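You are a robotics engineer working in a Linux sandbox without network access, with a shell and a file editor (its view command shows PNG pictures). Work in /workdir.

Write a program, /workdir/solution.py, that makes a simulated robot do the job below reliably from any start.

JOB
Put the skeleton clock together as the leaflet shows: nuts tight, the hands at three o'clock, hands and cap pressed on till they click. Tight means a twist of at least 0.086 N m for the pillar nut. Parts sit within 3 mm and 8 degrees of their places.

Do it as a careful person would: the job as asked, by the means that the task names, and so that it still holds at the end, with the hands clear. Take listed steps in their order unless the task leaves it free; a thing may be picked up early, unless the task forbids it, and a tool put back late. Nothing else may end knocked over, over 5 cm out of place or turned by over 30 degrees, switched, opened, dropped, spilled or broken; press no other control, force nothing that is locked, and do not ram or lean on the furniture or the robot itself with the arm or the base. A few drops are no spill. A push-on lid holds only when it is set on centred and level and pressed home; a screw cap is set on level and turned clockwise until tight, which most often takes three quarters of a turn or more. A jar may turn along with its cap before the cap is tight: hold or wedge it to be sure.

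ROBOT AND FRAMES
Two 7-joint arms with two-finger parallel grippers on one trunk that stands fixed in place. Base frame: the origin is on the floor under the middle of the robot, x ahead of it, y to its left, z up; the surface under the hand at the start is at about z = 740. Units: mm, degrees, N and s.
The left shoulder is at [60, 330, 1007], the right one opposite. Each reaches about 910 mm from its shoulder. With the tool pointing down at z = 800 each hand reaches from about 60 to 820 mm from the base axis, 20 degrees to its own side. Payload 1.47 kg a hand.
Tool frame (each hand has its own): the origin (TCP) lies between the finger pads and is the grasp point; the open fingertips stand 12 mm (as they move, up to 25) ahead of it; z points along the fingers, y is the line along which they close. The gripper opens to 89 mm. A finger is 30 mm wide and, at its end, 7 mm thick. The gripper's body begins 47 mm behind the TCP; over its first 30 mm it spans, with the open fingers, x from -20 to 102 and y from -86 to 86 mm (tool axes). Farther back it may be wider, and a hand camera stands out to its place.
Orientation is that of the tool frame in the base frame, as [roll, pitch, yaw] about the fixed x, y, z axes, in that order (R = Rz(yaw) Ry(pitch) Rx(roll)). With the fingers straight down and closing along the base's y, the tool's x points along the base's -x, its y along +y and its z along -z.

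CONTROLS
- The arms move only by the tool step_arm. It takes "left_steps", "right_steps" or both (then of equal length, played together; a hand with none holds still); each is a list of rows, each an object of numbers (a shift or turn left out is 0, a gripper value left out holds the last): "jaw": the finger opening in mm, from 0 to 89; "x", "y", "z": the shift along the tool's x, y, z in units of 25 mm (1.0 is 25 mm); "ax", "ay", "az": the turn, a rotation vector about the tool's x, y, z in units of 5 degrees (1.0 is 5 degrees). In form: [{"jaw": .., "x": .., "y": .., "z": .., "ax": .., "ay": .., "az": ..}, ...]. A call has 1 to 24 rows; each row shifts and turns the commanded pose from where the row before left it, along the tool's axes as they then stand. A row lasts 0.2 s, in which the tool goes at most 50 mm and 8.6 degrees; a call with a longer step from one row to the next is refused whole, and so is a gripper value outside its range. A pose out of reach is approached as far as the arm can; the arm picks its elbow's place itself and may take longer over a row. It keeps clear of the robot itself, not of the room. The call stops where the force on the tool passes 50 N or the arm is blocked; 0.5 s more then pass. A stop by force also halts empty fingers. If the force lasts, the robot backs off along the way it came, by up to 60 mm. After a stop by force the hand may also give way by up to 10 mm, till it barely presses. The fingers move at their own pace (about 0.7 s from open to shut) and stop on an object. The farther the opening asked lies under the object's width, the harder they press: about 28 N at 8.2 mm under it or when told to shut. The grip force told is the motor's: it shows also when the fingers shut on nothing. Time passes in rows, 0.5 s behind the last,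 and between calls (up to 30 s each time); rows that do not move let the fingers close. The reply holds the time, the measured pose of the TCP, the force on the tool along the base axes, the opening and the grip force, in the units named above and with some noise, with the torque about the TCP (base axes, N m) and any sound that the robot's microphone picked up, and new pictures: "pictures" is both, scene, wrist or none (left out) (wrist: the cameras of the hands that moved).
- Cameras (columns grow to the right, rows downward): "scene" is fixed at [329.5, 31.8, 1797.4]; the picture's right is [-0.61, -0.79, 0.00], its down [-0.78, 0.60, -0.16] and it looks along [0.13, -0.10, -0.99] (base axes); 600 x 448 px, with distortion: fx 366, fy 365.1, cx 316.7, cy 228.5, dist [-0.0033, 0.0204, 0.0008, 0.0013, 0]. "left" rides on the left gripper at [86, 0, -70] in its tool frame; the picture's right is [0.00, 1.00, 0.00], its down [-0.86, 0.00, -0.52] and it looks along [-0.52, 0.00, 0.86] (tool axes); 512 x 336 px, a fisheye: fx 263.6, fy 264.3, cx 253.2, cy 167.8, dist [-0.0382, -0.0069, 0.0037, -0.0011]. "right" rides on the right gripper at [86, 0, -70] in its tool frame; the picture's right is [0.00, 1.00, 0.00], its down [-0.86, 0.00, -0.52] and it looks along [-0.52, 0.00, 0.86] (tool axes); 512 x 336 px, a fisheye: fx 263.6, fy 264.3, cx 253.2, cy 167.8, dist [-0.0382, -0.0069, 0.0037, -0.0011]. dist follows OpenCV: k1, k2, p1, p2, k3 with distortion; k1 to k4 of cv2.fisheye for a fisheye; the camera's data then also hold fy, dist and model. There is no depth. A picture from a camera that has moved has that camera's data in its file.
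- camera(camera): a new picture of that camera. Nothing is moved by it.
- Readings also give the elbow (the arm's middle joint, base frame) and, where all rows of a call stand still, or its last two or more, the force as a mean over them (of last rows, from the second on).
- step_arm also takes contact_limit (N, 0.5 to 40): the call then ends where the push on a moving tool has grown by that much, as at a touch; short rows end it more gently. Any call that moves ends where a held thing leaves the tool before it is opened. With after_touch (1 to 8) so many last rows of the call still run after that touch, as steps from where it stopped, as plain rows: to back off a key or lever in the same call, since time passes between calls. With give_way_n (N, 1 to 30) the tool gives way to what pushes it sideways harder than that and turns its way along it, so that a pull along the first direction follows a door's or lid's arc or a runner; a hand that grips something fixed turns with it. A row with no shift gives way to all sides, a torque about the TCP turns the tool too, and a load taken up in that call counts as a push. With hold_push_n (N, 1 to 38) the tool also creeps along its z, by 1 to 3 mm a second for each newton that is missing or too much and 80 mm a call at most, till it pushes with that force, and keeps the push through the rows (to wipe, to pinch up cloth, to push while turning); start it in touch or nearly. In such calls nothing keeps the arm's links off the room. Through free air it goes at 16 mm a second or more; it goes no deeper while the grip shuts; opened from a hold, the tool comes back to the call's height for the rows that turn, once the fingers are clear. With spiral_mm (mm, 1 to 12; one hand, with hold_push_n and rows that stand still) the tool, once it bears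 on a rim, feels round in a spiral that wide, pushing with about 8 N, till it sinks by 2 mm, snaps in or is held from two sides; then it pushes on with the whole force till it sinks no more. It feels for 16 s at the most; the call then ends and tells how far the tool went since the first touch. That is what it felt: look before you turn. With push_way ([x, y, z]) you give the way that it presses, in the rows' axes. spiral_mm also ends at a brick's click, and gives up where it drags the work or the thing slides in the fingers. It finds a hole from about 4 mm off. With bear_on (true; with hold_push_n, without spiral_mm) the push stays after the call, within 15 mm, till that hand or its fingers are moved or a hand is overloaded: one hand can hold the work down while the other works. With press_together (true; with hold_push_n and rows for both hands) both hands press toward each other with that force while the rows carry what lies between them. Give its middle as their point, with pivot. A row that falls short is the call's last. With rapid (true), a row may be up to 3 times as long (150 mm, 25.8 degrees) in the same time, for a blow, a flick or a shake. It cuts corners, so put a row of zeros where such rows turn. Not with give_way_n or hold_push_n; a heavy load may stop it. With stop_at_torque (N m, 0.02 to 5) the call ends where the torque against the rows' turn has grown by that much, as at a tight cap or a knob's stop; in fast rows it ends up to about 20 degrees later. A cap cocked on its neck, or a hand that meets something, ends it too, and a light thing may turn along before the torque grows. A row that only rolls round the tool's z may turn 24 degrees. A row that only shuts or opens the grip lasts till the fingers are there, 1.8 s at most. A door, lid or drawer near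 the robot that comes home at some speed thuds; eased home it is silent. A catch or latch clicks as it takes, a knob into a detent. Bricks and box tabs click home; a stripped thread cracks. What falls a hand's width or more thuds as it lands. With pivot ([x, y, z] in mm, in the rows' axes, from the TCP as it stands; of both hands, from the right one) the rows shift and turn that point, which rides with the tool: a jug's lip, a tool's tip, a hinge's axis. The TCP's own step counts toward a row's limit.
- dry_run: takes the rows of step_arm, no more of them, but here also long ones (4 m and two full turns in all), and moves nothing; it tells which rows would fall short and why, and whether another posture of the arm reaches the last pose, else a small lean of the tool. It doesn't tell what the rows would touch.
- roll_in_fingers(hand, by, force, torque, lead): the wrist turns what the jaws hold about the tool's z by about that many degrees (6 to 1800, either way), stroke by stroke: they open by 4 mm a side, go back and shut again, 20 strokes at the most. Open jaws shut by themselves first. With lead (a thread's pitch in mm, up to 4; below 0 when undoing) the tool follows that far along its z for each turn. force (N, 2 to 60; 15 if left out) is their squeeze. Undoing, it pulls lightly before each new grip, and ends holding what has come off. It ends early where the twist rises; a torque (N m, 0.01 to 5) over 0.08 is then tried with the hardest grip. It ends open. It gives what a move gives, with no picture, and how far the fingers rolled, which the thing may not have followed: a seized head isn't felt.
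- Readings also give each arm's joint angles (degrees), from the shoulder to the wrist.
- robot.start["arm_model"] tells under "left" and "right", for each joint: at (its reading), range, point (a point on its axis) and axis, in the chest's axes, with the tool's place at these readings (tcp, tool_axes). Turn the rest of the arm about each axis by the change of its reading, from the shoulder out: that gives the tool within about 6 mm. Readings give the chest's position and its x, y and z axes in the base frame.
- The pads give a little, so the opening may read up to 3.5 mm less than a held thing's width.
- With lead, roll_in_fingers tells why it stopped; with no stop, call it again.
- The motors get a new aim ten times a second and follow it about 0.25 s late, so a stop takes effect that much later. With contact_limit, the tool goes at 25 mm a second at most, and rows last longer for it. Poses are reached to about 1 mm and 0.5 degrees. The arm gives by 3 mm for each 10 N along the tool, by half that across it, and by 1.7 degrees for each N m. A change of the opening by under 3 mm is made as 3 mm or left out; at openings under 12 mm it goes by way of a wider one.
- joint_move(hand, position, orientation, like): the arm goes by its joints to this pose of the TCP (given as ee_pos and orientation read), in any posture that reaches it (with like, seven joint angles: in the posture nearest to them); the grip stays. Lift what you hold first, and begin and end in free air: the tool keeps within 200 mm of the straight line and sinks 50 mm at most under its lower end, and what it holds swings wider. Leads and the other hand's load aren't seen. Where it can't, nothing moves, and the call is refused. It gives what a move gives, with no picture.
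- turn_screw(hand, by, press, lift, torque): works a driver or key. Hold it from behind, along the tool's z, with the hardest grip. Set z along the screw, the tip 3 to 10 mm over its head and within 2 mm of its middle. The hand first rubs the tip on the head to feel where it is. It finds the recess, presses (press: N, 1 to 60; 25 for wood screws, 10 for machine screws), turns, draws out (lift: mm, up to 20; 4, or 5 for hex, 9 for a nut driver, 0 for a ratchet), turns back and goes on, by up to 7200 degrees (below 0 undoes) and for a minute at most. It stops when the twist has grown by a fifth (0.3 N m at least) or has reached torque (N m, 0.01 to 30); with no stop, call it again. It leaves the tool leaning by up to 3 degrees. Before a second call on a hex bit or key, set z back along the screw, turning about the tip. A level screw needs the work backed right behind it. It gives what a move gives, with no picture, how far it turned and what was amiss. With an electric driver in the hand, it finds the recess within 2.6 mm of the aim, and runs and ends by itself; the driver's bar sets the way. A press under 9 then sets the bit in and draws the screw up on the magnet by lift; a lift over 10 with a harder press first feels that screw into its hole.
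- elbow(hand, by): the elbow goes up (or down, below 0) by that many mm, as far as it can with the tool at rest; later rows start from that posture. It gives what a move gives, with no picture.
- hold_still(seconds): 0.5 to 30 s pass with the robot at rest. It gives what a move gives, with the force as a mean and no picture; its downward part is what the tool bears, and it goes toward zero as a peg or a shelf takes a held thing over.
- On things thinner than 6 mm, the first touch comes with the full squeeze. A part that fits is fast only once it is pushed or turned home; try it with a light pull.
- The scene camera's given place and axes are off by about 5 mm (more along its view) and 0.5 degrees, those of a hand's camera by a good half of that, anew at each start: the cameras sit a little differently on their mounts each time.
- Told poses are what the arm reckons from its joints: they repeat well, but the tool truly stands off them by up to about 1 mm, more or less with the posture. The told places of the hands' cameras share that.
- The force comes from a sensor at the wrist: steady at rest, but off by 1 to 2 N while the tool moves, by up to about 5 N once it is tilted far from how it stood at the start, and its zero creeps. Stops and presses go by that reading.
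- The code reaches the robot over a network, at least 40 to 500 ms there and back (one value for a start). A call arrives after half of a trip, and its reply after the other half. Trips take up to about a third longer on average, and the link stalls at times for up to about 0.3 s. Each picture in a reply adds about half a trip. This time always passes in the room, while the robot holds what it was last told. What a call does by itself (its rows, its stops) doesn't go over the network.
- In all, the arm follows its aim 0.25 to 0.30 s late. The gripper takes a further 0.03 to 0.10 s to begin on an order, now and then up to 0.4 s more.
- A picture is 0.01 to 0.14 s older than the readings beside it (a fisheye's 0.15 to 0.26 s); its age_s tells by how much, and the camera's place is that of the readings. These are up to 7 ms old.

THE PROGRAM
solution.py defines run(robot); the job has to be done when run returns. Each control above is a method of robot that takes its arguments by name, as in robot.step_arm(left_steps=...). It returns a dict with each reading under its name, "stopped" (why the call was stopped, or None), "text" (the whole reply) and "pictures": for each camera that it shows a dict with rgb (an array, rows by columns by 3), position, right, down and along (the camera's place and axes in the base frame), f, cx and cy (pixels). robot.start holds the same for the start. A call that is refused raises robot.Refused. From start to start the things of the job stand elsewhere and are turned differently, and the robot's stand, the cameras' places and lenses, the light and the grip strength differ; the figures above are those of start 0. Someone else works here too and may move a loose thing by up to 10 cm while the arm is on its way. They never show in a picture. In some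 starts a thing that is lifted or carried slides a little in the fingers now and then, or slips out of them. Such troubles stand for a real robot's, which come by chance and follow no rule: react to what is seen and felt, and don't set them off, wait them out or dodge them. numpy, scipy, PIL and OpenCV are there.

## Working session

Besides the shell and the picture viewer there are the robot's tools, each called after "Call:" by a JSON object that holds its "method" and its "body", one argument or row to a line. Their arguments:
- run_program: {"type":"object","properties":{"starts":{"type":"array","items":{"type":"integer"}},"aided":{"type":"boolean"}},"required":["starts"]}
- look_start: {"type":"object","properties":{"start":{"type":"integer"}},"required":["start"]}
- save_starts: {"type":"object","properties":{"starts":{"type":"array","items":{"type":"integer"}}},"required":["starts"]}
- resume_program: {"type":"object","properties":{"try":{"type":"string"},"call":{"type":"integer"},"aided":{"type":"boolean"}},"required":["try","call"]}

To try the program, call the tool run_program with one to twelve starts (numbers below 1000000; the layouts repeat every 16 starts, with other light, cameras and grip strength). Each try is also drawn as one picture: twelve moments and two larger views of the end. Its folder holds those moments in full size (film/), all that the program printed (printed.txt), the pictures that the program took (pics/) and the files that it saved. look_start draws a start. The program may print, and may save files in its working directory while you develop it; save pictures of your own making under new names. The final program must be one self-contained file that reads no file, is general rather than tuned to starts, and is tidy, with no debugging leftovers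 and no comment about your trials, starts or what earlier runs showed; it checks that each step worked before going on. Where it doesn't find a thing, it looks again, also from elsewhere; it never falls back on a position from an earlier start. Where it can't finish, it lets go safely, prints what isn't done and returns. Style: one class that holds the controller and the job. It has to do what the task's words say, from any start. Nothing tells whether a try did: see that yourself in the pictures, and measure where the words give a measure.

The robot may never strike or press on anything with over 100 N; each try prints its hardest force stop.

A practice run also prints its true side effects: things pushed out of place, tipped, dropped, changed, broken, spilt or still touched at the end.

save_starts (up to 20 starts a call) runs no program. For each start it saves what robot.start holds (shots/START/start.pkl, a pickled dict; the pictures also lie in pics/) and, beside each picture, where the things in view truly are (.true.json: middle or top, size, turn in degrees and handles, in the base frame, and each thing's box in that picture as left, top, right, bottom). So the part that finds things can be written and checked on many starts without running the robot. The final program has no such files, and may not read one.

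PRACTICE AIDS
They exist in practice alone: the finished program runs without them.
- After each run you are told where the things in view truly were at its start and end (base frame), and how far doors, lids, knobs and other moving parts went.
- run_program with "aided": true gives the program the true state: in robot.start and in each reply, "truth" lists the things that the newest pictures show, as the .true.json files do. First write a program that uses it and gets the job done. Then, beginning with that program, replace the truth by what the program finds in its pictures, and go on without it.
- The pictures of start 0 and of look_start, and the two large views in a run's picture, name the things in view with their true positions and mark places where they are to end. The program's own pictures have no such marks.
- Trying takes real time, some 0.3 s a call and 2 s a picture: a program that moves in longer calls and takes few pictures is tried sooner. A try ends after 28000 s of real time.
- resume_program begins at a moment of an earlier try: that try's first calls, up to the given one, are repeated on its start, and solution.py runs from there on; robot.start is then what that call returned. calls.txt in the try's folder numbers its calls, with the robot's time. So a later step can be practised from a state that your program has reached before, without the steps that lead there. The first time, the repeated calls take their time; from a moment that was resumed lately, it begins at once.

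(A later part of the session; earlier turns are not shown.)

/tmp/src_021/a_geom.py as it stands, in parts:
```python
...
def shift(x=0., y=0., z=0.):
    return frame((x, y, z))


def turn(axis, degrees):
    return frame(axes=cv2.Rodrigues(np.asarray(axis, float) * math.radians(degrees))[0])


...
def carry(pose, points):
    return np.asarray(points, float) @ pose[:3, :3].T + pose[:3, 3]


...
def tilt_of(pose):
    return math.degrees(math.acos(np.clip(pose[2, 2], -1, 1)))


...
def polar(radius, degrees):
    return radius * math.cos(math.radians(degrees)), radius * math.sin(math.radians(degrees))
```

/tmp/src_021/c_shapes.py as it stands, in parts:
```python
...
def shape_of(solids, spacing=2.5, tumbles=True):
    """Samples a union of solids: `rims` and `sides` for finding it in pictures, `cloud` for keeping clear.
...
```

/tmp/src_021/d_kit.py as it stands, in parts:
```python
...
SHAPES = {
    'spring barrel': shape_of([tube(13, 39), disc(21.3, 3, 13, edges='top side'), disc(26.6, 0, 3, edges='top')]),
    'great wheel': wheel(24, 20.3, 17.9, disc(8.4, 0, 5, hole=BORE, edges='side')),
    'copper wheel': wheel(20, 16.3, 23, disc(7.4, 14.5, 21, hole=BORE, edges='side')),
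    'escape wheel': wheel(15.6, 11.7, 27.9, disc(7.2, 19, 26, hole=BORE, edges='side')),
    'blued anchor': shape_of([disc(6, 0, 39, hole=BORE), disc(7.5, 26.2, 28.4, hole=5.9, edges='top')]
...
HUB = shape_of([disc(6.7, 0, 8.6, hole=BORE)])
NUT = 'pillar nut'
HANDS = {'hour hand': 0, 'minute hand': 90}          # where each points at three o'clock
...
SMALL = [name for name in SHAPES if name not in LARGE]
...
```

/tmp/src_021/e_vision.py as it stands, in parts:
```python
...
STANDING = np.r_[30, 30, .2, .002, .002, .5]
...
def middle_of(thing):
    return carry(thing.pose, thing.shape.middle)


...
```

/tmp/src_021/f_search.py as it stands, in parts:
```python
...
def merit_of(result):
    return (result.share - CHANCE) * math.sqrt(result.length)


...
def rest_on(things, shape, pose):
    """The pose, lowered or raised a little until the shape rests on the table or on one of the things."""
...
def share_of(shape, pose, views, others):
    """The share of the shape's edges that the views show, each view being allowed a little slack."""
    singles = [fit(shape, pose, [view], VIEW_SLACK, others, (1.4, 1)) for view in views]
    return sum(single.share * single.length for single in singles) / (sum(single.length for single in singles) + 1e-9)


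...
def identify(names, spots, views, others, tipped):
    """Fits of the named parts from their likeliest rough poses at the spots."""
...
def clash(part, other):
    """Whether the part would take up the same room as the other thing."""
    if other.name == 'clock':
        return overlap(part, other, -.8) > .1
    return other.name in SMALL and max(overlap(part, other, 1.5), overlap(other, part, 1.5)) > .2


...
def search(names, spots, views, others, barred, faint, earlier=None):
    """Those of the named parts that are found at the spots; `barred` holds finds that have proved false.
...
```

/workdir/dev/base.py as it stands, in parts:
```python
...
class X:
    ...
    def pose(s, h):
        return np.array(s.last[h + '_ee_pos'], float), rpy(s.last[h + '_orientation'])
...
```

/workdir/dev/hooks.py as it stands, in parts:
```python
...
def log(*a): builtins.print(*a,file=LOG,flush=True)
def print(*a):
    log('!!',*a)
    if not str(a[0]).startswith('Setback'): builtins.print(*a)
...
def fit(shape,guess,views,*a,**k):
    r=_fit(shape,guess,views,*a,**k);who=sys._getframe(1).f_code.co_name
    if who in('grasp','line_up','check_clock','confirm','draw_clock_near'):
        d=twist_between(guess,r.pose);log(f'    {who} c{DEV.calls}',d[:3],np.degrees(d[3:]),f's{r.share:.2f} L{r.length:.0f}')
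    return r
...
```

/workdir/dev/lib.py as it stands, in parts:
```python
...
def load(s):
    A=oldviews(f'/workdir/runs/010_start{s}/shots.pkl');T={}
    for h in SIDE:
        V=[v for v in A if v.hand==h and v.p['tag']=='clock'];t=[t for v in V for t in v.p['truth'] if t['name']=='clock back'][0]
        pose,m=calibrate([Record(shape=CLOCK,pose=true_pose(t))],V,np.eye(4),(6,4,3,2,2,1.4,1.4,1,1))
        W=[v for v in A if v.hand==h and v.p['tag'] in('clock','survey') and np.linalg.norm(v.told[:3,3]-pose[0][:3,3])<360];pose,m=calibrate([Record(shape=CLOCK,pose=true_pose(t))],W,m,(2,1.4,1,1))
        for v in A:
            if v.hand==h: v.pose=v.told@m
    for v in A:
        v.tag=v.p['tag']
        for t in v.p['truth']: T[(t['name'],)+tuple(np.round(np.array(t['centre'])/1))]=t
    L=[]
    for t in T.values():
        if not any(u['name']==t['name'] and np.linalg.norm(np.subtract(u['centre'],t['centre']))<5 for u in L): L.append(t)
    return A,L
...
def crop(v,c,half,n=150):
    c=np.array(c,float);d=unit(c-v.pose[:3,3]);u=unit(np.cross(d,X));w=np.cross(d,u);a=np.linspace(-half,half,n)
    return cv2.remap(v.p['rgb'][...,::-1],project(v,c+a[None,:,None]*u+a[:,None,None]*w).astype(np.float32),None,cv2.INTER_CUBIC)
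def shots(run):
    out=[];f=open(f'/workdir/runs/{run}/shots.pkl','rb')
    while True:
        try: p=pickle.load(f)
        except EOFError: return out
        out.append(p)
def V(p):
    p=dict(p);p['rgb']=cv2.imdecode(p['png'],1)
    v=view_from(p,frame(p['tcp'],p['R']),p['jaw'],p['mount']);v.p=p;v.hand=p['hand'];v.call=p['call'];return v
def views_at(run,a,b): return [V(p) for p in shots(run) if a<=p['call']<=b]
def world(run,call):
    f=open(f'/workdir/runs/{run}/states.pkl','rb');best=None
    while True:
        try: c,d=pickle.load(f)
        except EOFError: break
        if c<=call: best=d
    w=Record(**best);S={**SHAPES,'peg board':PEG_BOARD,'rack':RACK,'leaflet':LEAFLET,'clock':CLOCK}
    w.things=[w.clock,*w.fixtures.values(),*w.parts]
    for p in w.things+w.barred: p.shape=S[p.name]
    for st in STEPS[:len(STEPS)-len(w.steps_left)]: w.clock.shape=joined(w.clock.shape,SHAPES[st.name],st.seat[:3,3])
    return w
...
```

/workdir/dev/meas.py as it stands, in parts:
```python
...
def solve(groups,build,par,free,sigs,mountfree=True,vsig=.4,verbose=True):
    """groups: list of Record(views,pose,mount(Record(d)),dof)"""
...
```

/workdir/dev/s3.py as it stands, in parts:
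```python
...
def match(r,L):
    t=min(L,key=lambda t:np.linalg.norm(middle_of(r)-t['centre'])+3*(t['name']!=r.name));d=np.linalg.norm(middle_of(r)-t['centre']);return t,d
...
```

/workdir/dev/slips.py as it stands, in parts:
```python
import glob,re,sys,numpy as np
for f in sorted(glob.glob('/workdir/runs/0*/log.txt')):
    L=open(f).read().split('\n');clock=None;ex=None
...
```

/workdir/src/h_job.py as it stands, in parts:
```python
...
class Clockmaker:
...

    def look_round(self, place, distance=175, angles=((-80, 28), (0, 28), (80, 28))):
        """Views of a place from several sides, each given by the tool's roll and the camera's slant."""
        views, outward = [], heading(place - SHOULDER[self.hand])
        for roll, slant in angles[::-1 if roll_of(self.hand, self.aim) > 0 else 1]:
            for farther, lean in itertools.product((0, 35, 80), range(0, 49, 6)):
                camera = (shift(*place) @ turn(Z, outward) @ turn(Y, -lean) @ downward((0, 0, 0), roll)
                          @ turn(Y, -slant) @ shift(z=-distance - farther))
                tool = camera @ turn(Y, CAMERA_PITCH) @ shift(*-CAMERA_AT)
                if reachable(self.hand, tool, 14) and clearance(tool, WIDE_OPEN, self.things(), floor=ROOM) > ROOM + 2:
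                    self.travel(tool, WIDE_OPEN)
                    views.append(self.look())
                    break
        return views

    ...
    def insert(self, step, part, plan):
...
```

```bash
cd /workdir/dev; export OMP_NUM_THREADS=1; cat mont.py; cat > /tmp/t2.py <<'EOF'
import sys,os; os.chdir('/workdir/dev'); sys.path.insert(0,'.')
from lib import *
ims=[]
for run,a,b,c,half in (('022_start31',298,305,(364.7,-5.3,760),45),('022_start27',243,248,(549,58,768),60),('022_start38',723,728,(562,-45,745),45)):
    vs=views_at(run,a,b);print(run,len(vs))
    row=[crop(v,c,half,400) for v in vs][:3]
    while len(row)<3: row.append(np.zeros((400,400,3),np.uint8))
    ims.append(np.hstack(row))
cv2.imwrite('/workdir/v/f22.png',np.vstack(ims))
EOF
python /tmp/t2.py
```

```text
import sys, cv2, numpy as np
def mont(ims, cols, scale=1.0, out='v/m.png'):
    ims=[cv2.resize(i,None,fx=scale,fy=scale,interpolation=cv2.INTER_CUBIC) for i in ims]
    h=max(i.shape[0] for i in ims); w=max(i.shape[1] for i in ims)
    rows=(len(ims)+cols-1)//cols
    m=np.zeros((rows*h,cols*w,3),np.uint8)
    for k,i in enumerate(ims):
        if i.ndim==2: i=cv2.cvtColor(i,cv2.COLOR_GRAY2BGR)
        m[k//cols*h:k//cols*h+i.shape[0],k%cols*w:k%cols*w+i.shape[1]]=i
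    cv2.imwrite(out,m)
if __name__=='__main__':
    cols=int(sys.argv[1]); sc=float(sys.argv[2])
    mont([cv2.imread(f) for f in sys.argv[3:]],cols,sc)
022_start31 3
022_start27 3
022_start38 3
```

View /workdir/v/f22.png

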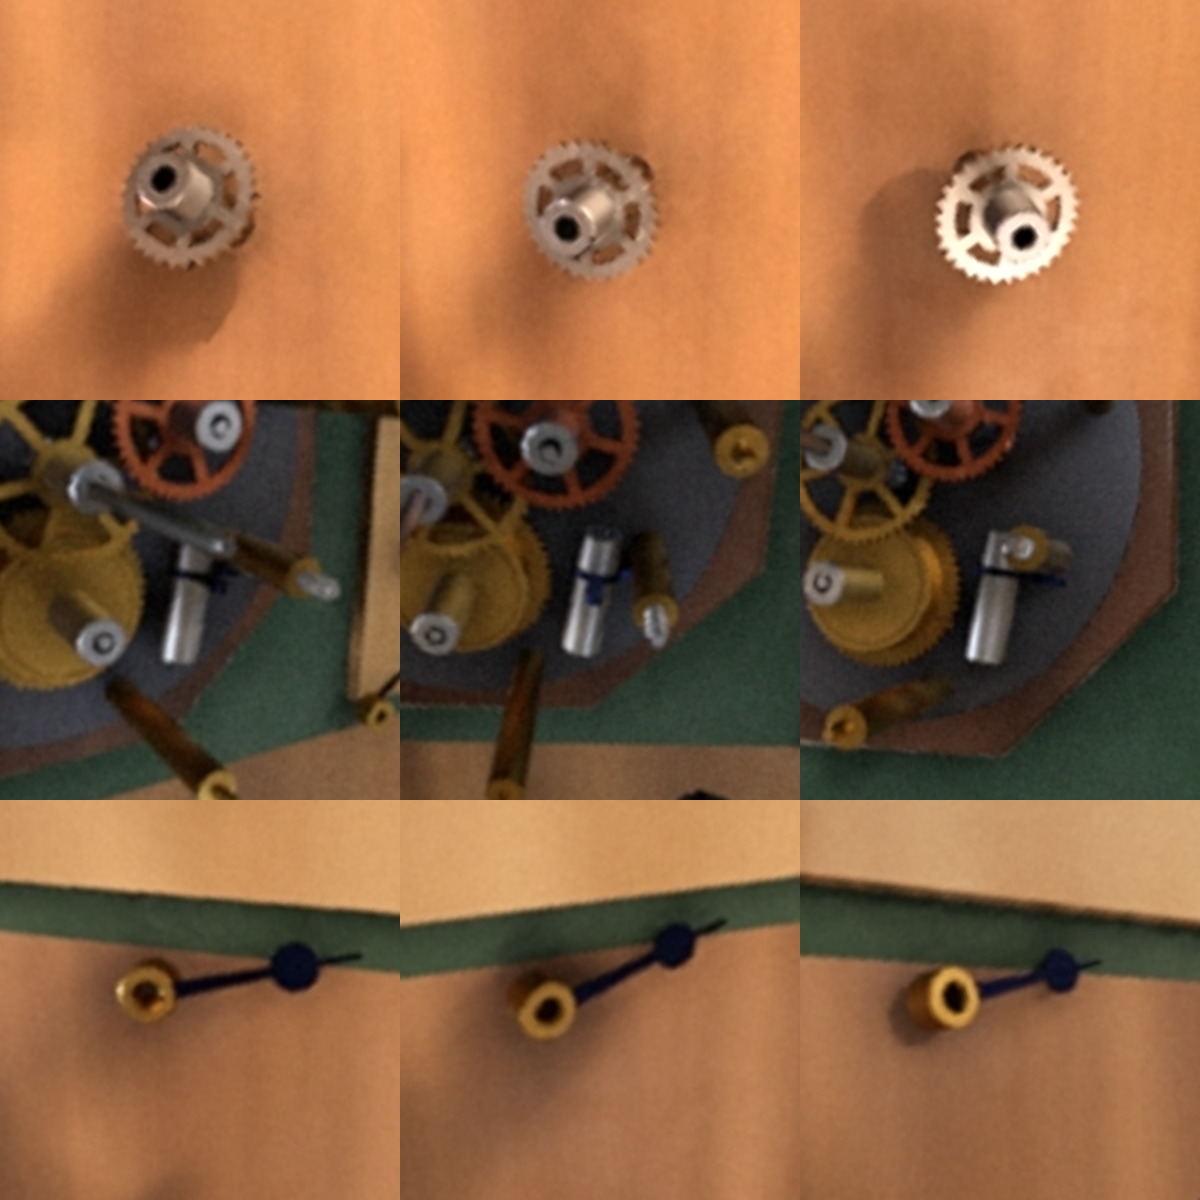

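```bash
cd /workdir/dev; export OMP_NUM_THREADS=1; cat > cases.py <<'EOF'
# collects close looks (3 views) at parts with truth -> /tmp/cases.pkl
from lib import *
import os,re
out=[]
for d in sorted(glob.glob('/workdir/runs/0[12]*_start*')):
    run=os.path.basename(d)
    if int(run[:3])<19 or not os.path.exists(d+'/shots.pkl'): continue
    S=shots(run);L=open(d+'/log.txt').read().split('\n')
    st=[];f=open(d+'/states.pkl','rb')
    while True:
        try: st.append(pickle.load(f)[0])
        except EOFError: break
    name=None;seen=set()
    for l in L:
        m=re.match(r'  examine ([a-z ]+) \[',l)
        if m: name=m[1];ex=l
        m=re.match(r'   -> .*\[c(\d+) ',l)
        if m and name:
            c=int(m[1]);c0=max([x for x in st if x<c],default=None)
            P=[p for p in S if c0<p['call']<=c and p['tag']=='look_round']
            if len(P)<2 or not P[0]['truth']: continue
            T=[t for p in P for t in p['truth'] if t['name']==name]
            if not T: continue
            v=[V(p) for p in P]
            A=sum(np.eye(3)-np.outer(x.pose[:3,2],x.pose[:3,2]) for x in v);b=sum((np.eye(3)-np.outer(x.pose[:3,2],x.pose[:3,2]))@x.pose[:3,3] for x in v)
            aim=np.linalg.solve(A+1e-6*np.eye(3),b)
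            t=min(T,key=lambda t:np.linalg.norm(aim-t['centre']))
            key=(name,tuple(np.round(np.array(t['centre'])/3)),t['tilt']//5)
            if np.linalg.norm((aim-t['centre'])[:2])<70:
                out.append(dict(run=run,c0=c0,c=c,name=name,t=t,P=P,aim=aim,again=key in seen,res=l));seen.add(key)
pickle.dump(out,open('/tmp/cases.pkl','wb'))
print(len(out),sum(c['t']['tilt']>5 for c in out),sum(c['t']['tilt']>5 and not c['again'] for c in out))
for c in out:
    if c['t']['tilt']>5 and not c['again']: print(c['run'],c['c'],c['name'],c['t']['centre'],c['t']['tilt'],'|',re.sub(r'\[c\d+.*','',c['res'])[6:].replace(c['name'],''))
EOF
python cases.py; python - <<'EOF'
import pickle
print(pickle.load(open('/tmp/cases.pkl','rb'))[5]['t'])
EOF
```

```text
464 91 64
019_start17 377 pillar nut [603.0, -65.0, 749.0] 27 | right  [603.3 -66.9 743.7] y93.7 t27.2 s0.69 (err [ 0.  1. -0.] y86.0 t27) 
019_start18 590 centre cap [588.0, -147.0, 754.0] 180 | right  [ 588.9 -146.9  759.5] y-157.5 t179.3 s0.46 (err [ 1.  0. -1.] y-59.0 t180) 
019_start18 608 centre cap [465.0, -277.0, 747.0] 90 | right  [ 458.4 -277.7  747.9] y-1.1 t96.3 s0.45 (err [-1. -1.  0.] y-91.0 t90) 
019_start21 432 pillar nut [702.0, -58.0, 750.0] 90 | right  [702.  -64.2 749. ] y92.3 t89.7 s0.50 (err [-0. -1. -1.] y3.0 t90) 
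019_start21 765 centre cap [610.0, -55.0, 747.0] 90 | left None 
019_start22 239 escape wheel [508.0, -131.0, 757.0] 132 | left  [ 497.4 -138.6  769.9] y38.4 t133.5 s0.37 (err [ 1.  1. -1.] y-40.0 t132) 
019_start22 258 escape wheel [508.0, -128.0, 757.0] 131 | left  [ 496.  -134.9  769.6] y31.4 t132.2 s0.35 (err [ 0.  1. -0.] y-34.0 t131) 
019_start22 278 escape wheel [427.0, -184.0, 753.0] 69 | left None 
019_start23 385 pillar nut [583.0, -69.0, 751.0] 43 | right  [583.6 -72.9 746.2] y88.7 t44.4 s0.55 (err [ 1. -0. -1.] y-135.0 t43) 
019_start25 231 blued anchor [799.0, -138.0, 748.0] 90 | right  [ 795.7 -118.3  746.6] y-88.9 t89.4 s0.43 (err [0. 0. 1.] y1.0 t90) 
019_start25 245 blued anchor [801.0, -139.0, 748.0] 90 | right  [ 797.3 -118.6  746.7] y-86.9 t89.9 s0.42 (err [0. 1. 1.] y3.0 t90) 
019_start25 265 blued anchor [630.0, -468.0, 749.0] 90 | right  [ 611.1 -462.7  747.5] y-6.4 t91.2 s0.42 (err [0. 1. 1.] y-97.0 t90) 
019_start25 285 blued anchor [648.0, -481.0, 749.0] 90 | right  [ 629.5 -480.1  746.1] y4.1 t89.8 s0.45 (err [ 1.  0. -0.] y-85.0 t90) 
019_start26 445 pillar nut [610.0, 37.0, 750.0] 90 | left  [609.8  42.9 749.8] y-87.6 t89.5 s0.50 (err [ 0.  0. -0.] y1.0 t90) 
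019_start26 466 pillar nut [416.0, -50.0, 745.0] 180 | left  [416.7 -49.3 740.1] y148.4 t0.0 s0.80 (err [1. 1. 1.] y-8.0 t180) 
020_start10 137 centre cap [565.0, -151.0, 747.0] 90 | left  [ 565.6 -144.8  746.2] y-93.9 t90.5 s0.51 (err [ 0.  0. -1.] y-5.0 t90) 
021_start11 94 spring barrel [574.0, 102.0, 783.0] 98 | right None 
021_start11 172 spring barrel [571.0, 96.0, 774.0] 120 | left  [570.4  78.3 784.9] y91.2 t120.4 s0.50 (err [-1. -1.  1.] y-4.0 t120) 
021_start11 259 great wheel [476.0, -5.0, 759.0] 44 | right  [463.2  -1.8 744.8] y-17.0 t43.4 s0.45 (err [-0. -1.  0.] y121.0 t44) 
021_start11 607 copper wheel [786.0, -130.0, 758.0] 132 | right  [ 796.7 -139.7  770.6] y136.8 t133.0 s0.43 (err [ 0.  0. -1.] y-80.0 t132) 
021_start11 625 copper wheel [515.0, -324.0, 756.0] 56 | right  [ 530.7 -329.7  744.3] y162.4 t56.7 s0.43 (err [ 0. -1. -1.] y-128.0 t56) 
021_start11 672 escape wheel [805.0, -152.0, 752.0] 70 | right  [ 787.6 -150.3  744.6] y-6.1 t69.6 s0.46 (err [ 1. -0. -1.] y24.0 t70) 
021_start11 693 escape wheel [661.0, -285.0, 753.0] 69 | right  [ 673.  -297.7  744.5] y135.4 t69.0 s0.46 (err [-1.  0. -2.] y105.0 t69) 
021_start11 728 escape wheel [653.0, 51.0, 770.0] 76 | right None 
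021_start11 1096 blued anchor [587.0, 143.0, 767.0] 90 | left None 
021_start3 92 spring barrel [499.0, 87.0, 755.0] 120 | right  [505.6 102.2 764.1] y-113.4 t120.4 s0.51 (err [-0. -0. -1.] y-61.0 t120) 
021_start3 176 great wheel [660.0, 40.0, 782.0] 105 | right None 
021_start3 267 great wheel [422.0, 46.0, 759.0] 43 | left  [410.9  52.3 745.2] y-26.4 t43.1 s0.55 (err [1. 0. 0.] y119.0 t43) 
021_start3 353 copper wheel [594.0, 23.0, 779.0] 23 | right None 
021_start3 1139 front plate [661.0, 97.0, 793.0] 75 | left None 
021_start4 82 spring barrel [742.0, 64.0, 764.0] 13 | left  [739.4  59.4 744.8] y59.6 t12.8 s0.58 (err [-0. -1. -0.] y-16.0 t13) 
021_start4 123 spring barrel [429.0, 115.0, 755.0] 120 | left  [435.7  99.9 764.3] y114.3 t121.1 s0.48 (err [-0.  0. -1.] y167.0 t120) 
021_start4 215 great wheel [516.0, -4.0, 777.0] 51 | right None 
021_start4 340 copper wheel [597.0, 31.0, 782.0] 81 | right None 
021_start4 697 escape wheel [531.0, 86.0, 779.0] 26 | left  [529.7  78.4 759.7] y78.5 t24.1 s0.59 (err [ 0.  0. -1.] y151.0 t26) 
021_start4 714 escape wheel [528.0, 88.0, 779.0] 30 | left  [524.5  79.1 760.2] y70.1 t28.0 s0.60 (err [-0. -0. -2.] y140.0 t30) 
021_start4 738 escape wheel [530.0, 88.0, 779.0] 31 | right  [526.4  75.6 764.4] y70.4 t38.1 s0.41 (err [ 0. -1.  1.] y134.0 t31) 
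021_start4 779 escape wheel [527.0, 84.0, 772.0] 69 | right  [518.9  68.  764.4] y59.9 t70.8 s0.43 (err [ 1. -0. -1.] y146.0 t69) 
021_start4 801 escape wheel [527.0, 84.0, 771.0] 70 | left  [518.1  67.8 763.6] y60.4 t70.0 s0.36 (err [ 0. -0. -1.] y146.0 t70) 
021_start4 899 blued anchor [675.0, 171.0, 747.0] 73 | left  [680.5 189.2 744.6] y-104.9 t71.9 s0.43 (err [-0. -1.  0.] y-92.0 t73) 
021_start4 970 front plate [632.0, 114.0, 766.0] 13 | left None 
021_start4 1147 small wheel [590.0, 83.0, 772.0] 27 | right None 
022_start20 84 spring barrel [742.0, 64.0, 764.0] 13 | left  [739.9  60.1 745.8] y63.0 t13.6 s0.48 (err [-0.  0.  1.] y-16.0 t13) 
022_start24 135 copper wheel [689.0, -71.0, 756.0] 56 | right  [705.8 -69.7 743.9] y-172.3 t56.2 s0.48 (err [ 1. -1. -1.] y137.0 t56) 
022_start27 248 blued anchor [549.0, 58.0, 768.0] 90 | left None 
022_start28 158 copper wheel [716.0, -263.0, 756.0] 56 | right  [ 718.3 -246.6  744.7] y-94.6 t56.5 s0.47 (err [ 1.  0. -0.] y-178.0 t56) 
022_start29 186 great wheel [785.0, -260.0, 759.0] 44 | right  [ 772.1 -261.7  745. ] y5.7 t43.1 s0.58 (err [ 0. -0.  0.] y104.0 t44) 
022_start31 137 copper wheel [302.0, -16.0, 758.0] 132 | right  [312.7  -7.3 770.8] y-137.9 t133.1 s0.48 (err [ 0. -1. -0.] y77.0 t132) 
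022_start31 155 copper wheel [340.0, -28.0, 756.0] 56 | right  [354.7 -19.9 744.6] y-152.1 t56.8 s0.41 (err [ 0.  0. -1.] y-132.0 t56) 
022_start31 169 copper wheel [338.0, -29.0, 756.0] 56 | right  [321.7 -28.1 745.2] y-3.3 t56.0 s0.49 (err [-0. -0.  0.] y-107.0 t56) 
022_start31 216 escape wheel [763.0, -115.0, 755.0] 86 | right  [ 743.1 -116.4  754.4] y2.3 t87.5 s0.39 (err [-0. -1.  0.] y-71.0 t86) 
022_start31 237 escape wheel [371.0, -9.0, 753.0] 69 | right None 
022_start32 516 hour wheel [720.0, -55.0, 756.0] 27 | right  [714.8 -53.3 744.9] y-22.2 t27.1 s0.66 (err [ 0. -0. -0.] y-81.0 t27) 
022_start38 144 great wheel [850.0, 122.0, 759.0] 43 | left  [847.5 135.8 744.7] y-78.4 t43.2 s0.50 (err [ 0.  1. -0.] y-143.0 t43) 
022_start38 274 blued anchor [564.0, -120.0, 747.0] 73 | left  [ 584.1 -120.   744.4] y-179.9 t73.1 s0.57 (err [ 0.  1. -0.] y-170.0 t73) 
022_start38 330 front plate [772.0, 446.0, 755.0] 7 | left  [767.  429.4 749.2] y-15.9 t6.8 s0.66 (err [-0.  1.  0.] y-16.0 t7) 
022_start38 713 hour hand [575.0, -47.0, 746.0] 90 | right  [579.4 -26.2 745.7] y-174.0 t88.1 s0.33 (err [ 2. -0.  2.] y-86.0 t90) 
022_start38 728 hour hand [567.0, -52.0, 742.0] 170 | right  [562.  -32.1 739.8] y-76.0 t0.0 s0.50 (err [-0. -0.  2.] y-76.0 t170) 
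022_start38 741 hour hand [567.0, -52.0, 742.0] 169 | left  [561.4 -31.2 739.8] y-75.6 t0.1 s0.46 (err [-0.  1.  2.] y-75.0 t169) 
022_start38 772 hour hand [474.0, 70.0, 742.0] 169 | right  [479.4  90.5 739.9] y-104.5 t0.1 s0.52 (err [0. 0. 2.] y-105.0 t169) 
022_start38 803 hour hand [403.0, 72.0, 742.0] 169 | left  [389.   87.6 739.9] y-47.2 t0.0 s0.51 (err [0. 0. 2.] y-48.0 t169) 
022_start38 869 hour hand [450.0, 145.0, 742.0] 169 | left  [434.6 159.9 739.9] y-44.5 t0.0 s0.48 (err [-1.  0.  2.] y-45.0 t169) 
022_start42 416 pillar nut [610.0, 38.0, 750.0] 90 | left  [610.1  32.  749.3] y93.2 t89.9 s0.63 (err [-0. -0. -1.] y1.0 t90) 
022_start42 658 centre cap [565.0, -151.0, 747.0] 90 | left  [ 566.1 -144.   746.5] y-94.0 t91.0 s0.54 (err [ 1.  1. -0.] y-5.0 t90) 
{'name': 'copper wheel', 'centre': [868.0, -262.0, 759.0], 'size': [41.0, 41.0, 39.0], 'yaw': 135.0, 'tilt': 0, 'foot_top_z': [740.0, 779.0]}
```

```bash
cd /workdir/dev; export OMP_NUM_THREADS=1; cat > bench.py <<'EOF'
# bench.py k n [filter] : pose search given the true spot
from lib import *
C=[c for c in pickle.load(open('/tmp/cases.pkl','rb')) if c['t']['tilt']>5 and not c['again'] and c['name'] in SMALL]
k,n=int(sys.argv[1]),int(sys.argv[2]);flt=sys.argv[3] if len(sys.argv)>3 else ''
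for i,c in enumerate(C):
    if i%n!=k or flt not in c['name']+c['res']: continue
    rng=np.random.default_rng(i);w=world(c['run'],c['c0']);views=[V(p) for p in c['P']];t=c['t'];name=c['name']
    others=[p for p in w.things if not (p.name==name and (name!=NUT or np.linalg.norm(middle_of(p)-t['centre'])<40))]
    spot=np.r_[t['centre'][:2]+rng.uniform(-7,7,2),t['foot_top_z'][0]+10];t0=time.time()
    fits=[f for tipped in(False,True) for f in identify([name],[spot],views,others,tipped)]
    def ok(f):
        P=carry(f.pose,f.shape.cloud);e=np.linalg.norm((P.max(0)+P.min(0))/2-t['centre']);e=min(e,np.linalg.norm(middle_of(f)-t['centre']));d=tilt_of(f.pose)
        return e<4 and min(abs(d-t['tilt']),abs(180-d-t['tilt']) if name==NUT else 99)<10
    fits=[f for f in fits if not any(clash(f,o) for o in others)]
    fits.sort(key=merit_of,reverse=True);good=[f for f in fits if ok(f)];bad=[f for f in fits if not ok(f)]
    d=lambda f:f"s{f.share:.2f} m{merit_of(f):.1f} t{tilt_of(f.pose):.0f}"
    print(i,c['run'],c['c'],name,t['tilt'],'clock' if t['foot_top_z'][0]>752 else '','OK' if fits and ok(fits[0]) else '***',d(good[0]) if good else '-','|',d(bad[0]) if bad else '-',f'{time.time()-t0:.0f}s',flush=True)
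EOF
(python bench.py 0 2 > /tmp/b0.txt &  python bench.py 1 2 > /tmp/b1.txt; wait); sort -n /tmp/b0.txt /tmp/b1.txt
```

```text
0 019_start17 377 pillar nut 27  OK s0.69 m8.1 t27 | s0.37 m1.5 t0 0s
1 019_start18 590 centre cap 180  OK s0.46 m3.1 t179 | s0.30 m0.0 t26 0s
2 019_start18 608 centre cap 90  OK s0.45 m2.7 t96 | s0.40 m1.5 t27 0s
3 019_start21 432 pillar nut 90  OK s0.50 m4.3 t90 | s0.42 m2.4 t78 0s
4 019_start21 765 centre cap 90  *** s0.29 m-0.3 t93 | s0.33 m0.6 t21 0s
5 019_start22 239 escape wheel 132  OK s0.33 m1.2 t133 | s0.20 m-3.9 t152 1s
6 019_start22 258 escape wheel 131  OK s0.28 m-0.8 t137 | s0.18 m-3.8 t0 1s
7 019_start22 278 escape wheel 69  OK s0.29 m-0.3 t74 | s0.25 m-1.8 t90 1s
8 019_start23 385 pillar nut 43  OK s0.54 m5.2 t44 | s0.29 m-0.1 t26 0s
9 019_start25 231 blued anchor 90  OK s0.42 m3.7 t90 | s0.36 m1.9 t92 1s
10 019_start25 245 blued anchor 90  OK s0.42 m3.7 t90 | s0.36 m1.7 t91 1s
11 019_start25 265 blued anchor 90  *** s0.37 m2.0 t91 | s0.38 m2.3 t90 1s
12 019_start25 285 blued anchor 90  OK s0.45 m4.3 t90 | s0.41 m3.2 t91 1s
13 019_start26 445 pillar nut 90  OK s0.51 m4.3 t90 | s0.44 m2.8 t75 0s
14 019_start26 466 pillar nut 180  OK s0.80 m11.3 t0 | s0.52 m5.0 t11 0s
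15 020_start10 137 centre cap 90  OK s0.51 m4.0 t91 | s0.37 m1.2 t0 0s
16 021_start11 94 spring barrel 98  *** - | - 0s
17 021_start11 172 spring barrel 120  *** - | - 0s
18 021_start11 259 great wheel 44  OK s0.42 m4.9 t44 | s0.28 m-1.1 t135 1s
19 021_start11 607 copper wheel 132  OK s0.39 m3.9 t134 | s0.29 m-0.5 t109 1s
20 021_start11 625 copper wheel 56  OK s0.43 m4.6 t57 | s0.33 m1.1 t123 1s
21 021_start11 672 escape wheel 70  OK s0.44 m4.8 t70 | s0.24 m-2.2 t87 1s
22 021_start11 693 escape wheel 69  OK s0.45 m5.1 t69 | s0.37 m2.3 t59 1s
23 021_start11 728 escape wheel 76  *** - | - 0s
24 021_start11 1096 blued anchor 90  *** - | - 0s
25 021_start3 92 spring barrel 120  OK s0.51 m6.3 t120 | s0.25 m-1.6 t108 1s
26 021_start3 176 great wheel 105  *** - | - 0s
27 021_start3 267 great wheel 43  OK s0.55 m9.5 t43 | s0.35 m2.4 t136 1s
28 021_start3 353 copper wheel 23  *** - | - 0s
29 021_start4 82 spring barrel 13  OK s0.55 m9.5 t13 | s0.34 m1.5 t0 1s
30 021_start4 123 spring barrel 120  OK s0.48 m6.5 t121 | s0.28 m-0.7 t110 1s
31 021_start4 215 great wheel 51  *** - | - 0s
32 021_start4 340 copper wheel 81 clock OK s0.46 m2.9 t90 | s0.42 m2.3 t58 0s
33 021_start4 697 escape wheel 26 clock OK s0.59 m8.7 t25 | s0.35 m1.5 t0 1s
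34 021_start4 714 escape wheel 30  OK s0.60 m9.2 t28 | s0.36 m2.0 t15 1s
35 021_start4 738 escape wheel 31  OK s0.59 m7.3 t30 | s0.41 m2.7 t0 0s
36 021_start4 779 escape wheel 69  OK s0.35 m1.3 t74 | s0.26 m-1.1 t0 0s
37 021_start4 801 escape wheel 70  *** - | - 0s
38 021_start4 899 blued anchor 73  OK s0.42 m3.5 t72 | s0.36 m1.9 t78 1s
39 021_start4 1147 small wheel 27 clock OK s0.71 m7.8 t26 | s0.66 m6.1 t153 0s
40 022_start20 84 spring barrel 13  OK s0.52 m8.6 t13 | s0.31 m0.2 t0 1s
41 022_start24 135 copper wheel 56  OK s0.38 m3.1 t58 | s0.36 m2.3 t70 1s
42 022_start27 248 blued anchor 90  OK s0.51 m5.1 t92 | s0.48 m4.7 t91 1s
43 022_start28 158 copper wheel 56  OK s0.48 m6.7 t56 | s0.36 m2.6 t124 1s
44 022_start29 186 great wheel 44  OK s0.58 m11.2 t43 | s0.35 m2.5 t138 1s
45 022_start31 137 copper wheel 132  OK s0.48 m7.8 t133 | s0.25 m-1.6 t0 1s
46 022_start31 155 copper wheel 56  OK s0.41 m4.1 t57 | s0.31 m0.4 t123 1s
47 022_start31 169 copper wheel 56  OK s0.48 m6.7 t56 | s0.37 m2.9 t124 1s
48 022_start31 216 escape wheel 86  OK s0.40 m3.3 t88 | s0.25 m-1.6 t105 1s
49 022_start31 237 escape wheel 69  OK s0.30 m0.0 t72 | s0.25 m-1.7 t91 1s
50 022_start32 516 hour wheel 27  OK s0.65 m11.8 t27 | s0.33 m0.9 t133 1s
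51 022_start38 144 great wheel 43  OK s0.50 m7.3 t43 | s0.30 m-0.1 t32 1s
52 022_start38 274 blued anchor 73  OK s0.57 m8.0 t73 | s0.52 m6.3 t71 1s
53 022_start38 713 hour hand 90  *** s0.32 m0.6 t88 | s0.32 m0.7 t69 0s
54 022_start38 728 hour hand 170  *** s0.36 m1.7 t167 | s0.50 m5.3 t0 0s
55 022_start38 741 hour hand 169  OK s0.45 m4.4 t169 | s0.45 m4.1 t0 0s
56 022_start38 772 hour hand 169  *** s0.43 m4.0 t173 | s0.52 m6.0 t0 0s
57 022_start38 803 hour hand 169  *** s0.38 m2.5 t170 | s0.51 m5.7 t0 0s
58 022_start38 869 hour hand 169  *** s0.34 m1.2 t169 | s0.49 m5.1 t0 0s
59 022_start42 416 pillar nut 90  OK s0.63 m6.7 t90 | s0.51 m4.2 t78 0s
60 022_start42 658 centre cap 90  OK s0.54 m4.6 t91 | s0.43 m2.1 t28 0s
```

```bash
cd /workdir/dev; export OMP_NUM_THREADS=1; cat > /tmp/t3.py <<'EOF'
import sys,os; os.chdir('/workdir/dev'); sys.path.insert(0,'.')
from lib import *
import re
C=[c for c in pickle.load(open('/tmp/cases.pkl','rb')) if c['name'] in HANDS and 'None' not in c['res']]
for c in C:
    name=c['name'];sh=SHAPES[name];m=re.search(r'\[([^\]]*)\] y(\S+) t(\S+)',c['res'])
    if float(m[3])>9: continue
    w=world(c['run'],c['c0']);views=[V(p) for p in c['P']];others=[p for p in w.things if p.name!=name]
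    up=shift(*map(float,m[1].split()))@turn(Z,float(m[2]))
    way=np.r_[polar(1,HANDS[name]),0];L=sh.length.max()
    dn=rest_on(others,sh,up@shift(z=8.6)@turn(np.cross(Z,way),np.degrees(7.1/(L-6.7)))@turn(way,180))
    a=fit(sh,up,views,STANDING,others);b=fit(sh,dn,views,np.r_[3,3,.3,.02,.02,.1],others)
    B=shape_of(sh.solids[1:])
    print(c['run'],name[:4],c['t']['tilt'],c['t']['foot_top_z'][0],' up %.2f blade %.2f hub %.2f | down %.2f blade %.2f hub %.2f t%.0f'%(*[share_of(s,p.pose,views,others) for p in(a,b) for s in(sh,B,HUB)],tilt_of(b.pose)),'  fit %.2f %.2f'%(a.share,b.share))
EOF
python /tmp/t3.py; grep -A3 "^stock" ../runs/022_start27/log.txt | head -8;  grep "leaflet" ../runs/022_start27/log.txt ../runs/022_start31/log.txt | head -5
```

```text
019_start17 hour 0 740.0  up 0.70 blade 0.63 hub 0.68 | down 0.40 blade 0.34 hub 0.54 t169   fit 0.66 0.38
019_start17 minu 0 740.0  up 0.68 blade 0.61 hub 0.74 | down 0.47 blade 0.40 hub 0.72 t175   fit 0.60 0.44
019_start17 minu 0 740.0  up 0.65 blade 0.65 hub 0.62 | down 0.50 blade 0.49 hub 0.53 t174   fit 0.55 0.49
019_start18 hour 0 748.0  up 0.75 blade 0.71 hub 0.70 | down 0.61 blade 0.57 hub 0.62 t169   fit 0.67 0.57
019_start18 minu 0 740.0  up 0.80 blade 0.73 hub 0.77 | down 0.60 blade 0.56 hub 0.73 t173   fit 0.75 0.55
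019_start21 hour 0 748.0  up 0.63 blade 0.00 hub 0.62 | down 0.47 blade 0.44 hub 0.49 t168   fit 0.59 0.44
019_start21 hour 0 748.0  up 0.66 blade 0.74 hub 0.59 | down 0.49 blade 0.46 hub 0.54 t168   fit 0.56 0.46
019_start21 minu 0 740.0  up 0.71 blade 0.63 hub 0.75 | down 0.64 blade 0.56 hub 0.77 t174   fit 0.69 0.63
019_start21 minu 0 740.0  up 0.65 blade 0.59 hub 0.63 | down 0.42 blade 0.37 hub 0.61 t175   fit 0.51 0.41
019_start23 hour 0 740.0  up 0.74 blade 0.72 hub 0.66 | down 0.58 blade 0.56 hub 0.51 t167   fit 0.67 0.54
019_start23 minu 0 740.0  up 0.78 blade 0.71 hub 0.74 | down 0.55 blade 0.50 hub 0.70 t174   fit 0.72 0.53
019_start23 minu 0 740.0  up 0.72 blade 0.70 hub 0.64 | down 0.51 blade 0.47 hub 0.59 t173   fit 0.64 0.47
019_start25 hour 0 740.0  up 0.72 blade 0.64 hub 0.69 | down 0.36 blade 0.31 hub 0.47 t168   fit 0.61 0.33
019_start25 minu 0 740.0  up 0.78 blade 0.71 hub 0.75 | down 0.49 blade 0.49 hub 0.58 t174   fit 0.73 0.47
019_start25 minu 0 740.0  up 0.67 blade 0.62 hub 0.64 | down 0.40 blade 0.37 hub 0.51 t173   fit 0.57 0.38
020_start10 minu 0 740.0  up 0.76 blade 0.65 hub 0.76 | down 0.47 blade 0.41 hub 0.69 t175   fit 0.68 0.42
020_start10 minu 0 740.0  up 0.75 blade 0.73 hub 0.67 | down 0.48 blade 0.45 hub 0.60 t173   fit 0.67 0.45
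020_start9 minu 0 740.0  up 0.76 blade 0.70 hub 0.70 | down 0.48 blade 0.46 hub 0.60 t173   fit 0.65 0.44
020_start9 minu 0 740.0  up 0.68 blade 0.67 hub 0.66 | down 0.53 blade 0.49 hub 0.64 t174   fit 0.59 0.52
022_start19 hour 0 748.0  up 0.79 blade 0.75 hub 0.70 | down 0.60 blade 0.57 hub 0.61 t168   fit 0.75 0.56
022_start19 hour 0 740.0  up 0.77 blade 0.75 hub 0.69 | down 0.52 blade 0.50 hub 0.53 t168   fit 0.69 0.47
022_start19 minu 0 740.0  up 0.76 blade 0.71 hub 0.79 | down 0.63 blade 0.57 hub 0.74 t173   fit 0.74 0.62
022_start19 minu 0 740.0  up 0.79 blade 0.72 hub 0.77 | down 0.63 blade 0.59 hub 0.74 t174   fit 0.72 0.61
022_start19 minu 0 740.0  up 0.80 blade 0.73 hub 0.79 | down 0.63 blade 0.59 hub 0.74 t174   fit 0.73 0.60
022_start19 minu 0 740.0  up 0.72 blade 0.71 hub 0.65 | down 0.61 blade 0.60 hub 0.60 t173   fit 0.66 0.60
022_start20 hour 0 740.0  up 0.75 blade 0.66 hub 0.73 | down 0.42 blade 0.34 hub 0.56 t169   fit 0.68 0.40
022_start20 minu 0 740.0  up 0.74 blade 0.66 hub 0.73 | down 0.51 blade 0.44 hub 0.68 t173   fit 0.72 0.47
022_start20 minu 0 740.0  up 0.71 blade 0.65 hub 0.68 | down 0.49 blade 0.44 hub 0.62 t173   fit 0.64 0.46
022_start24 hour 0 748.0  up 0.77 blade 0.74 hub 0.67 | down 0.48 blade 0.47 hub 0.49 t167   fit 0.65 0.43
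022_start24 minu 0 740.0  up 0.72 blade 0.67 hub 0.69 | down 0.49 blade 0.45 hub 0.62 t172   fit 0.61 0.42
022_start24 minu 0 740.0  up 0.63 blade 0.59 hub 0.63 | down 0.38 blade 0.34 hub 0.50 t173   fit 0.55 0.35
022_start28 hour 0 748.0  up 0.64 blade 0.56 hub 0.69 | down 0.45 blade 0.43 hub 0.53 t168   fit 0.60 0.45
022_start28 minu 0 740.0  up 0.74 blade 0.67 hub 0.72 | down 0.55 blade 0.52 hub 0.62 t173   fit 0.67 0.53
022_start28 minu 0 740.0  up 0.68 blade 0.65 hub 0.60 | down 0.55 blade 0.53 hub 0.59 t174   fit 0.59 0.48
022_start29 hour 0 748.0  up 0.79 blade 0.73 hub 0.68 | down 0.42 blade 0.39 hub 0.49 t167   fit 0.71 0.39
022_start29 minu 0 740.0  up 0.74 blade 0.68 hub 0.71 | down 0.49 blade 0.43 hub 0.69 t174   fit 0.72 0.45
022_start29 minu 0 740.0  up 0.74 blade 0.73 hub 0.63 | down 0.54 blade 0.50 hub 0.61 t174   fit 0.72 0.48
022_start30 hour 0 740.0  up 0.72 blade 0.72 hub 0.66 | down 0.45 blade 0.44 hub 0.50 t169   fit 0.66 0.42
022_start30 minu 0 740.0  up 0.77 blade 0.73 hub 0.73 | down 0.62 blade 0.59 hub 0.67 t173   fit 0.71 0.61
022_start30 minu 0 740.0  up 0.70 blade 0.69 hub 0.63 | down 0.58 blade 0.57 hub 0.59 t174   fit 0.62 0.53
022_start32 hour 0 748.0  up 0.51 blade 0.54 hub 0.39 | down 0.38 blade 0.37 hub 0.35 t167   fit 0.45 0.35
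022_start32 minu 0 740.0  up 0.75 blade 0.68 hub 0.75 | down 0.55 blade 0.51 hub 0.69 t174   fit 0.72 0.54
022_start38 hour 170 733.0  up 0.51 blade 0.47 hub 0.51 | down 0.68 blade 0.66 hub 0.56 t168   fit 0.49 0.54
022_start38 hour 169 732.0  up 0.46 blade 0.41 hub 0.52 | down 0.65 blade 0.61 hub 0.60 t169   fit 0.44 0.55
022_start38 hour 169 732.0  up 0.55 blade 0.49 hub 0.54 | down 0.69 blade 0.66 hub 0.60 t168   fit 0.54 0.52
022_start38 hour 169 732.0  up 0.52 blade 0.48 hub 0.53 | down 0.67 blade 0.64 hub 0.60 t169   fit 0.52 0.49
022_start38 hour 169 732.0  up 0.54 blade 0.52 hub 0.50 | down 0.67 blade 0.66 hub 0.56 t168   fit 0.53 0.58
022_start38 hour 169 732.0  up 0.51 blade 0.51 hub 0.48 | down 0.66 blade 0.68 hub 0.53 t169   fit 0.51 0.58
022_start38 hour 169 732.0  up 0.52 blade 0.48 hub 0.48 | down 0.65 blade 0.65 hub 0.55 t169   fit 0.51 0.59
022_start38 hour 169 732.0  up 0.57 blade 0.55 hub 0.53 | down 0.69 blade 0.67 hub 0.60 t168   fit 0.56 0.55
022_start38 hour 169 732.0  up 0.53 blade 0.49 hub 0.50 | down 0.64 blade 0.64 hub 0.54 t169   fit 0.52 0.55
022_start38 hour 169 732.0  up 0.50 blade 0.48 hub 0.47 | down 0.61 blade 0.62 hub 0.52 t169   fit 0.48 0.53
022_start38 hour 169 732.0  up 0.50 blade 0.50 hub 0.44 | down 0.64 blade 0.65 hub 0.48 t169   fit 0.49 0.55
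022_start42 hour 0 740.0  up 0.78 blade 0.75 hub 0.70 | down 0.52 blade 0.50 hub 0.53 t168   fit 0.73 0.49
022_start42 minu 0 740.0  up 0.80 blade 0.73 hub 0.76 | down 0.59 blade 0.54 hub 0.71 t174   fit 0.77 0.54
022_start42 minu 0 740.0  up 0.74 blade 0.71 hub 0.69 | down 0.60 blade 0.57 hub 0.65 t173   fit 0.63 0.52
stock [c72 t138 cpu36] 
     clock [589.4 101.2 740.2] y-89.4 t0.2 s0.52 
     peg board [ 617.7 -104.7  740.3] y0.2 t0.1 s0.67 
     rack [633.4 309.8 740.2] y-1.5 t0.1 s0.63 
--
stock [c296 t626 cpu95] 
     clock [590.2 100.9 739.9] y-89.7 t0.1 s0.54 
     peg board [ 617.8 -104.1  740.1] y0.2 t0.2 s0.72 
../runs/022_start27/log.txt:     leaflet [803.4  96.9 740.6] y-179.7 t60.8 s1.00 
../runs/022_start27/log.txt:     leaflet [803.4  96.9 740.6] y-179.7 t60.8 s1.00 
../runs/022_start31/log.txt:     leaflet [804.7  96.2 739.5] y-179.5 t60.9 s1.00 
../runs/022_start31/log.txt:     leaflet [804.7  96.2 739.5] y-179.5 t60.9 s1.00 
../runs/022_start31/log.txt:     leaflet [804.7  96.2 739.5] y-179.5 t60.9 s1.00 
```

```bash
cd /workdir; python - <<'EOF'
import pickle,json
d=pickle.load(open('shots/0/start.pkl','rb'));p=d['pictures']['scene'];print({k:v for k,v in p.items() if k!='rgb'})
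import glob
for f in sorted(glob.glob('shots/*/start.pkl'))[:16]:
    p=pickle.load(open(f,'rb'))['pictures']['scene'];print(f,p['position'],p['along'],p['rgb'].shape,p['f'])
EOF
```

```text
{'position': array([ 329.5,   31.8, 1797.4]), 'right': array([-0.6107, -0.7919,  0.    ]), 'down': array([-0.7811,  0.6023, -0.1649]), 'along': array([ 0.1306, -0.1007, -0.9863]), 'f': 366.0, 'cx': 316.7, 'cy': 228.5, 'fy': 365.1, 'dist': array([-0.0033,  0.0204,  0.0008,  0.0013,  0.    ]), 'model': 'radial', 'age_s': 0.115}
shots/0/start.pkl [ 329.5   31.8 1797.4] [ 0.1306 -0.1007 -0.9863] (448, 600, 3) 366.0
shots/1/start.pkl [ 374.1  -87.6 1808.2] [ 0.2318  0.1308 -0.9639] (448, 600, 3) 508.8
shots/10/start.pkl [ 330.4  406.3 1765.1] [ 0.1704 -0.2836 -0.9437] (448, 600, 3) 513.2
shots/11/start.pkl [ 344.5  301.1 1780.7] [ 0.171  -0.3018 -0.9379] (448, 600, 3) 568.7
shots/12/start.pkl [ 224.2  282.3 2096.5] [ 0.239  -0.2026 -0.9496] (448, 600, 3) 621.5
shots/13/start.pkl [ 354.   -23.6 1805. ] [ 0.2019 -0.0375 -0.9787] (448, 600, 3) 477.2
shots/14/start.pkl [ 373.8 -573.7 1596.3] [ 0.1548  0.5898 -0.7926] (448, 600, 3) 510.4
shots/15/start.pkl [ 279.5  271.4 1854.3] [ 0.2049 -0.1731 -0.9634] (448, 600, 3) 540.2
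shots/2/start.pkl [ 436.7  770.3 1420.5] [ 0.1029 -0.7563 -0.646 ] (448, 600, 3) 493.3
shots/3/start.pkl [ 385.1   47.1 1792.8] [ 0.2698 -0.0758 -0.9599] (448, 600, 3) 573.4
shots/4/start.pkl [ 221.9 -641.1 1370.5] [ 0.4074  0.6783 -0.6115] (448, 600, 3) 557.6
shots/5/start.pkl [ 337.9  255.9 1778.7] [ 0.2795 -0.3148 -0.9071] (448, 600, 3) 585.7
shots/6/start.pkl [ 355.7  329.6 1805.8] [ 0.2012 -0.2429 -0.949 ] (448, 600, 3) 488.1
shots/7/start.pkl [ 252.2   39.3 1728.4] [ 0.3549 -0.099  -0.9297] (448, 600, 3) 602.9
shots/8/start.pkl [ 373.4 -196.2 1780.3] [ 0.1959  0.1706 -0.9657] (448, 600, 3) 571.8
shots/9/start.pkl [ 393.8 -347.4 1758.8] [ 0.1997  0.2834 -0.938 ] (448, 600, 3) 517.4
```

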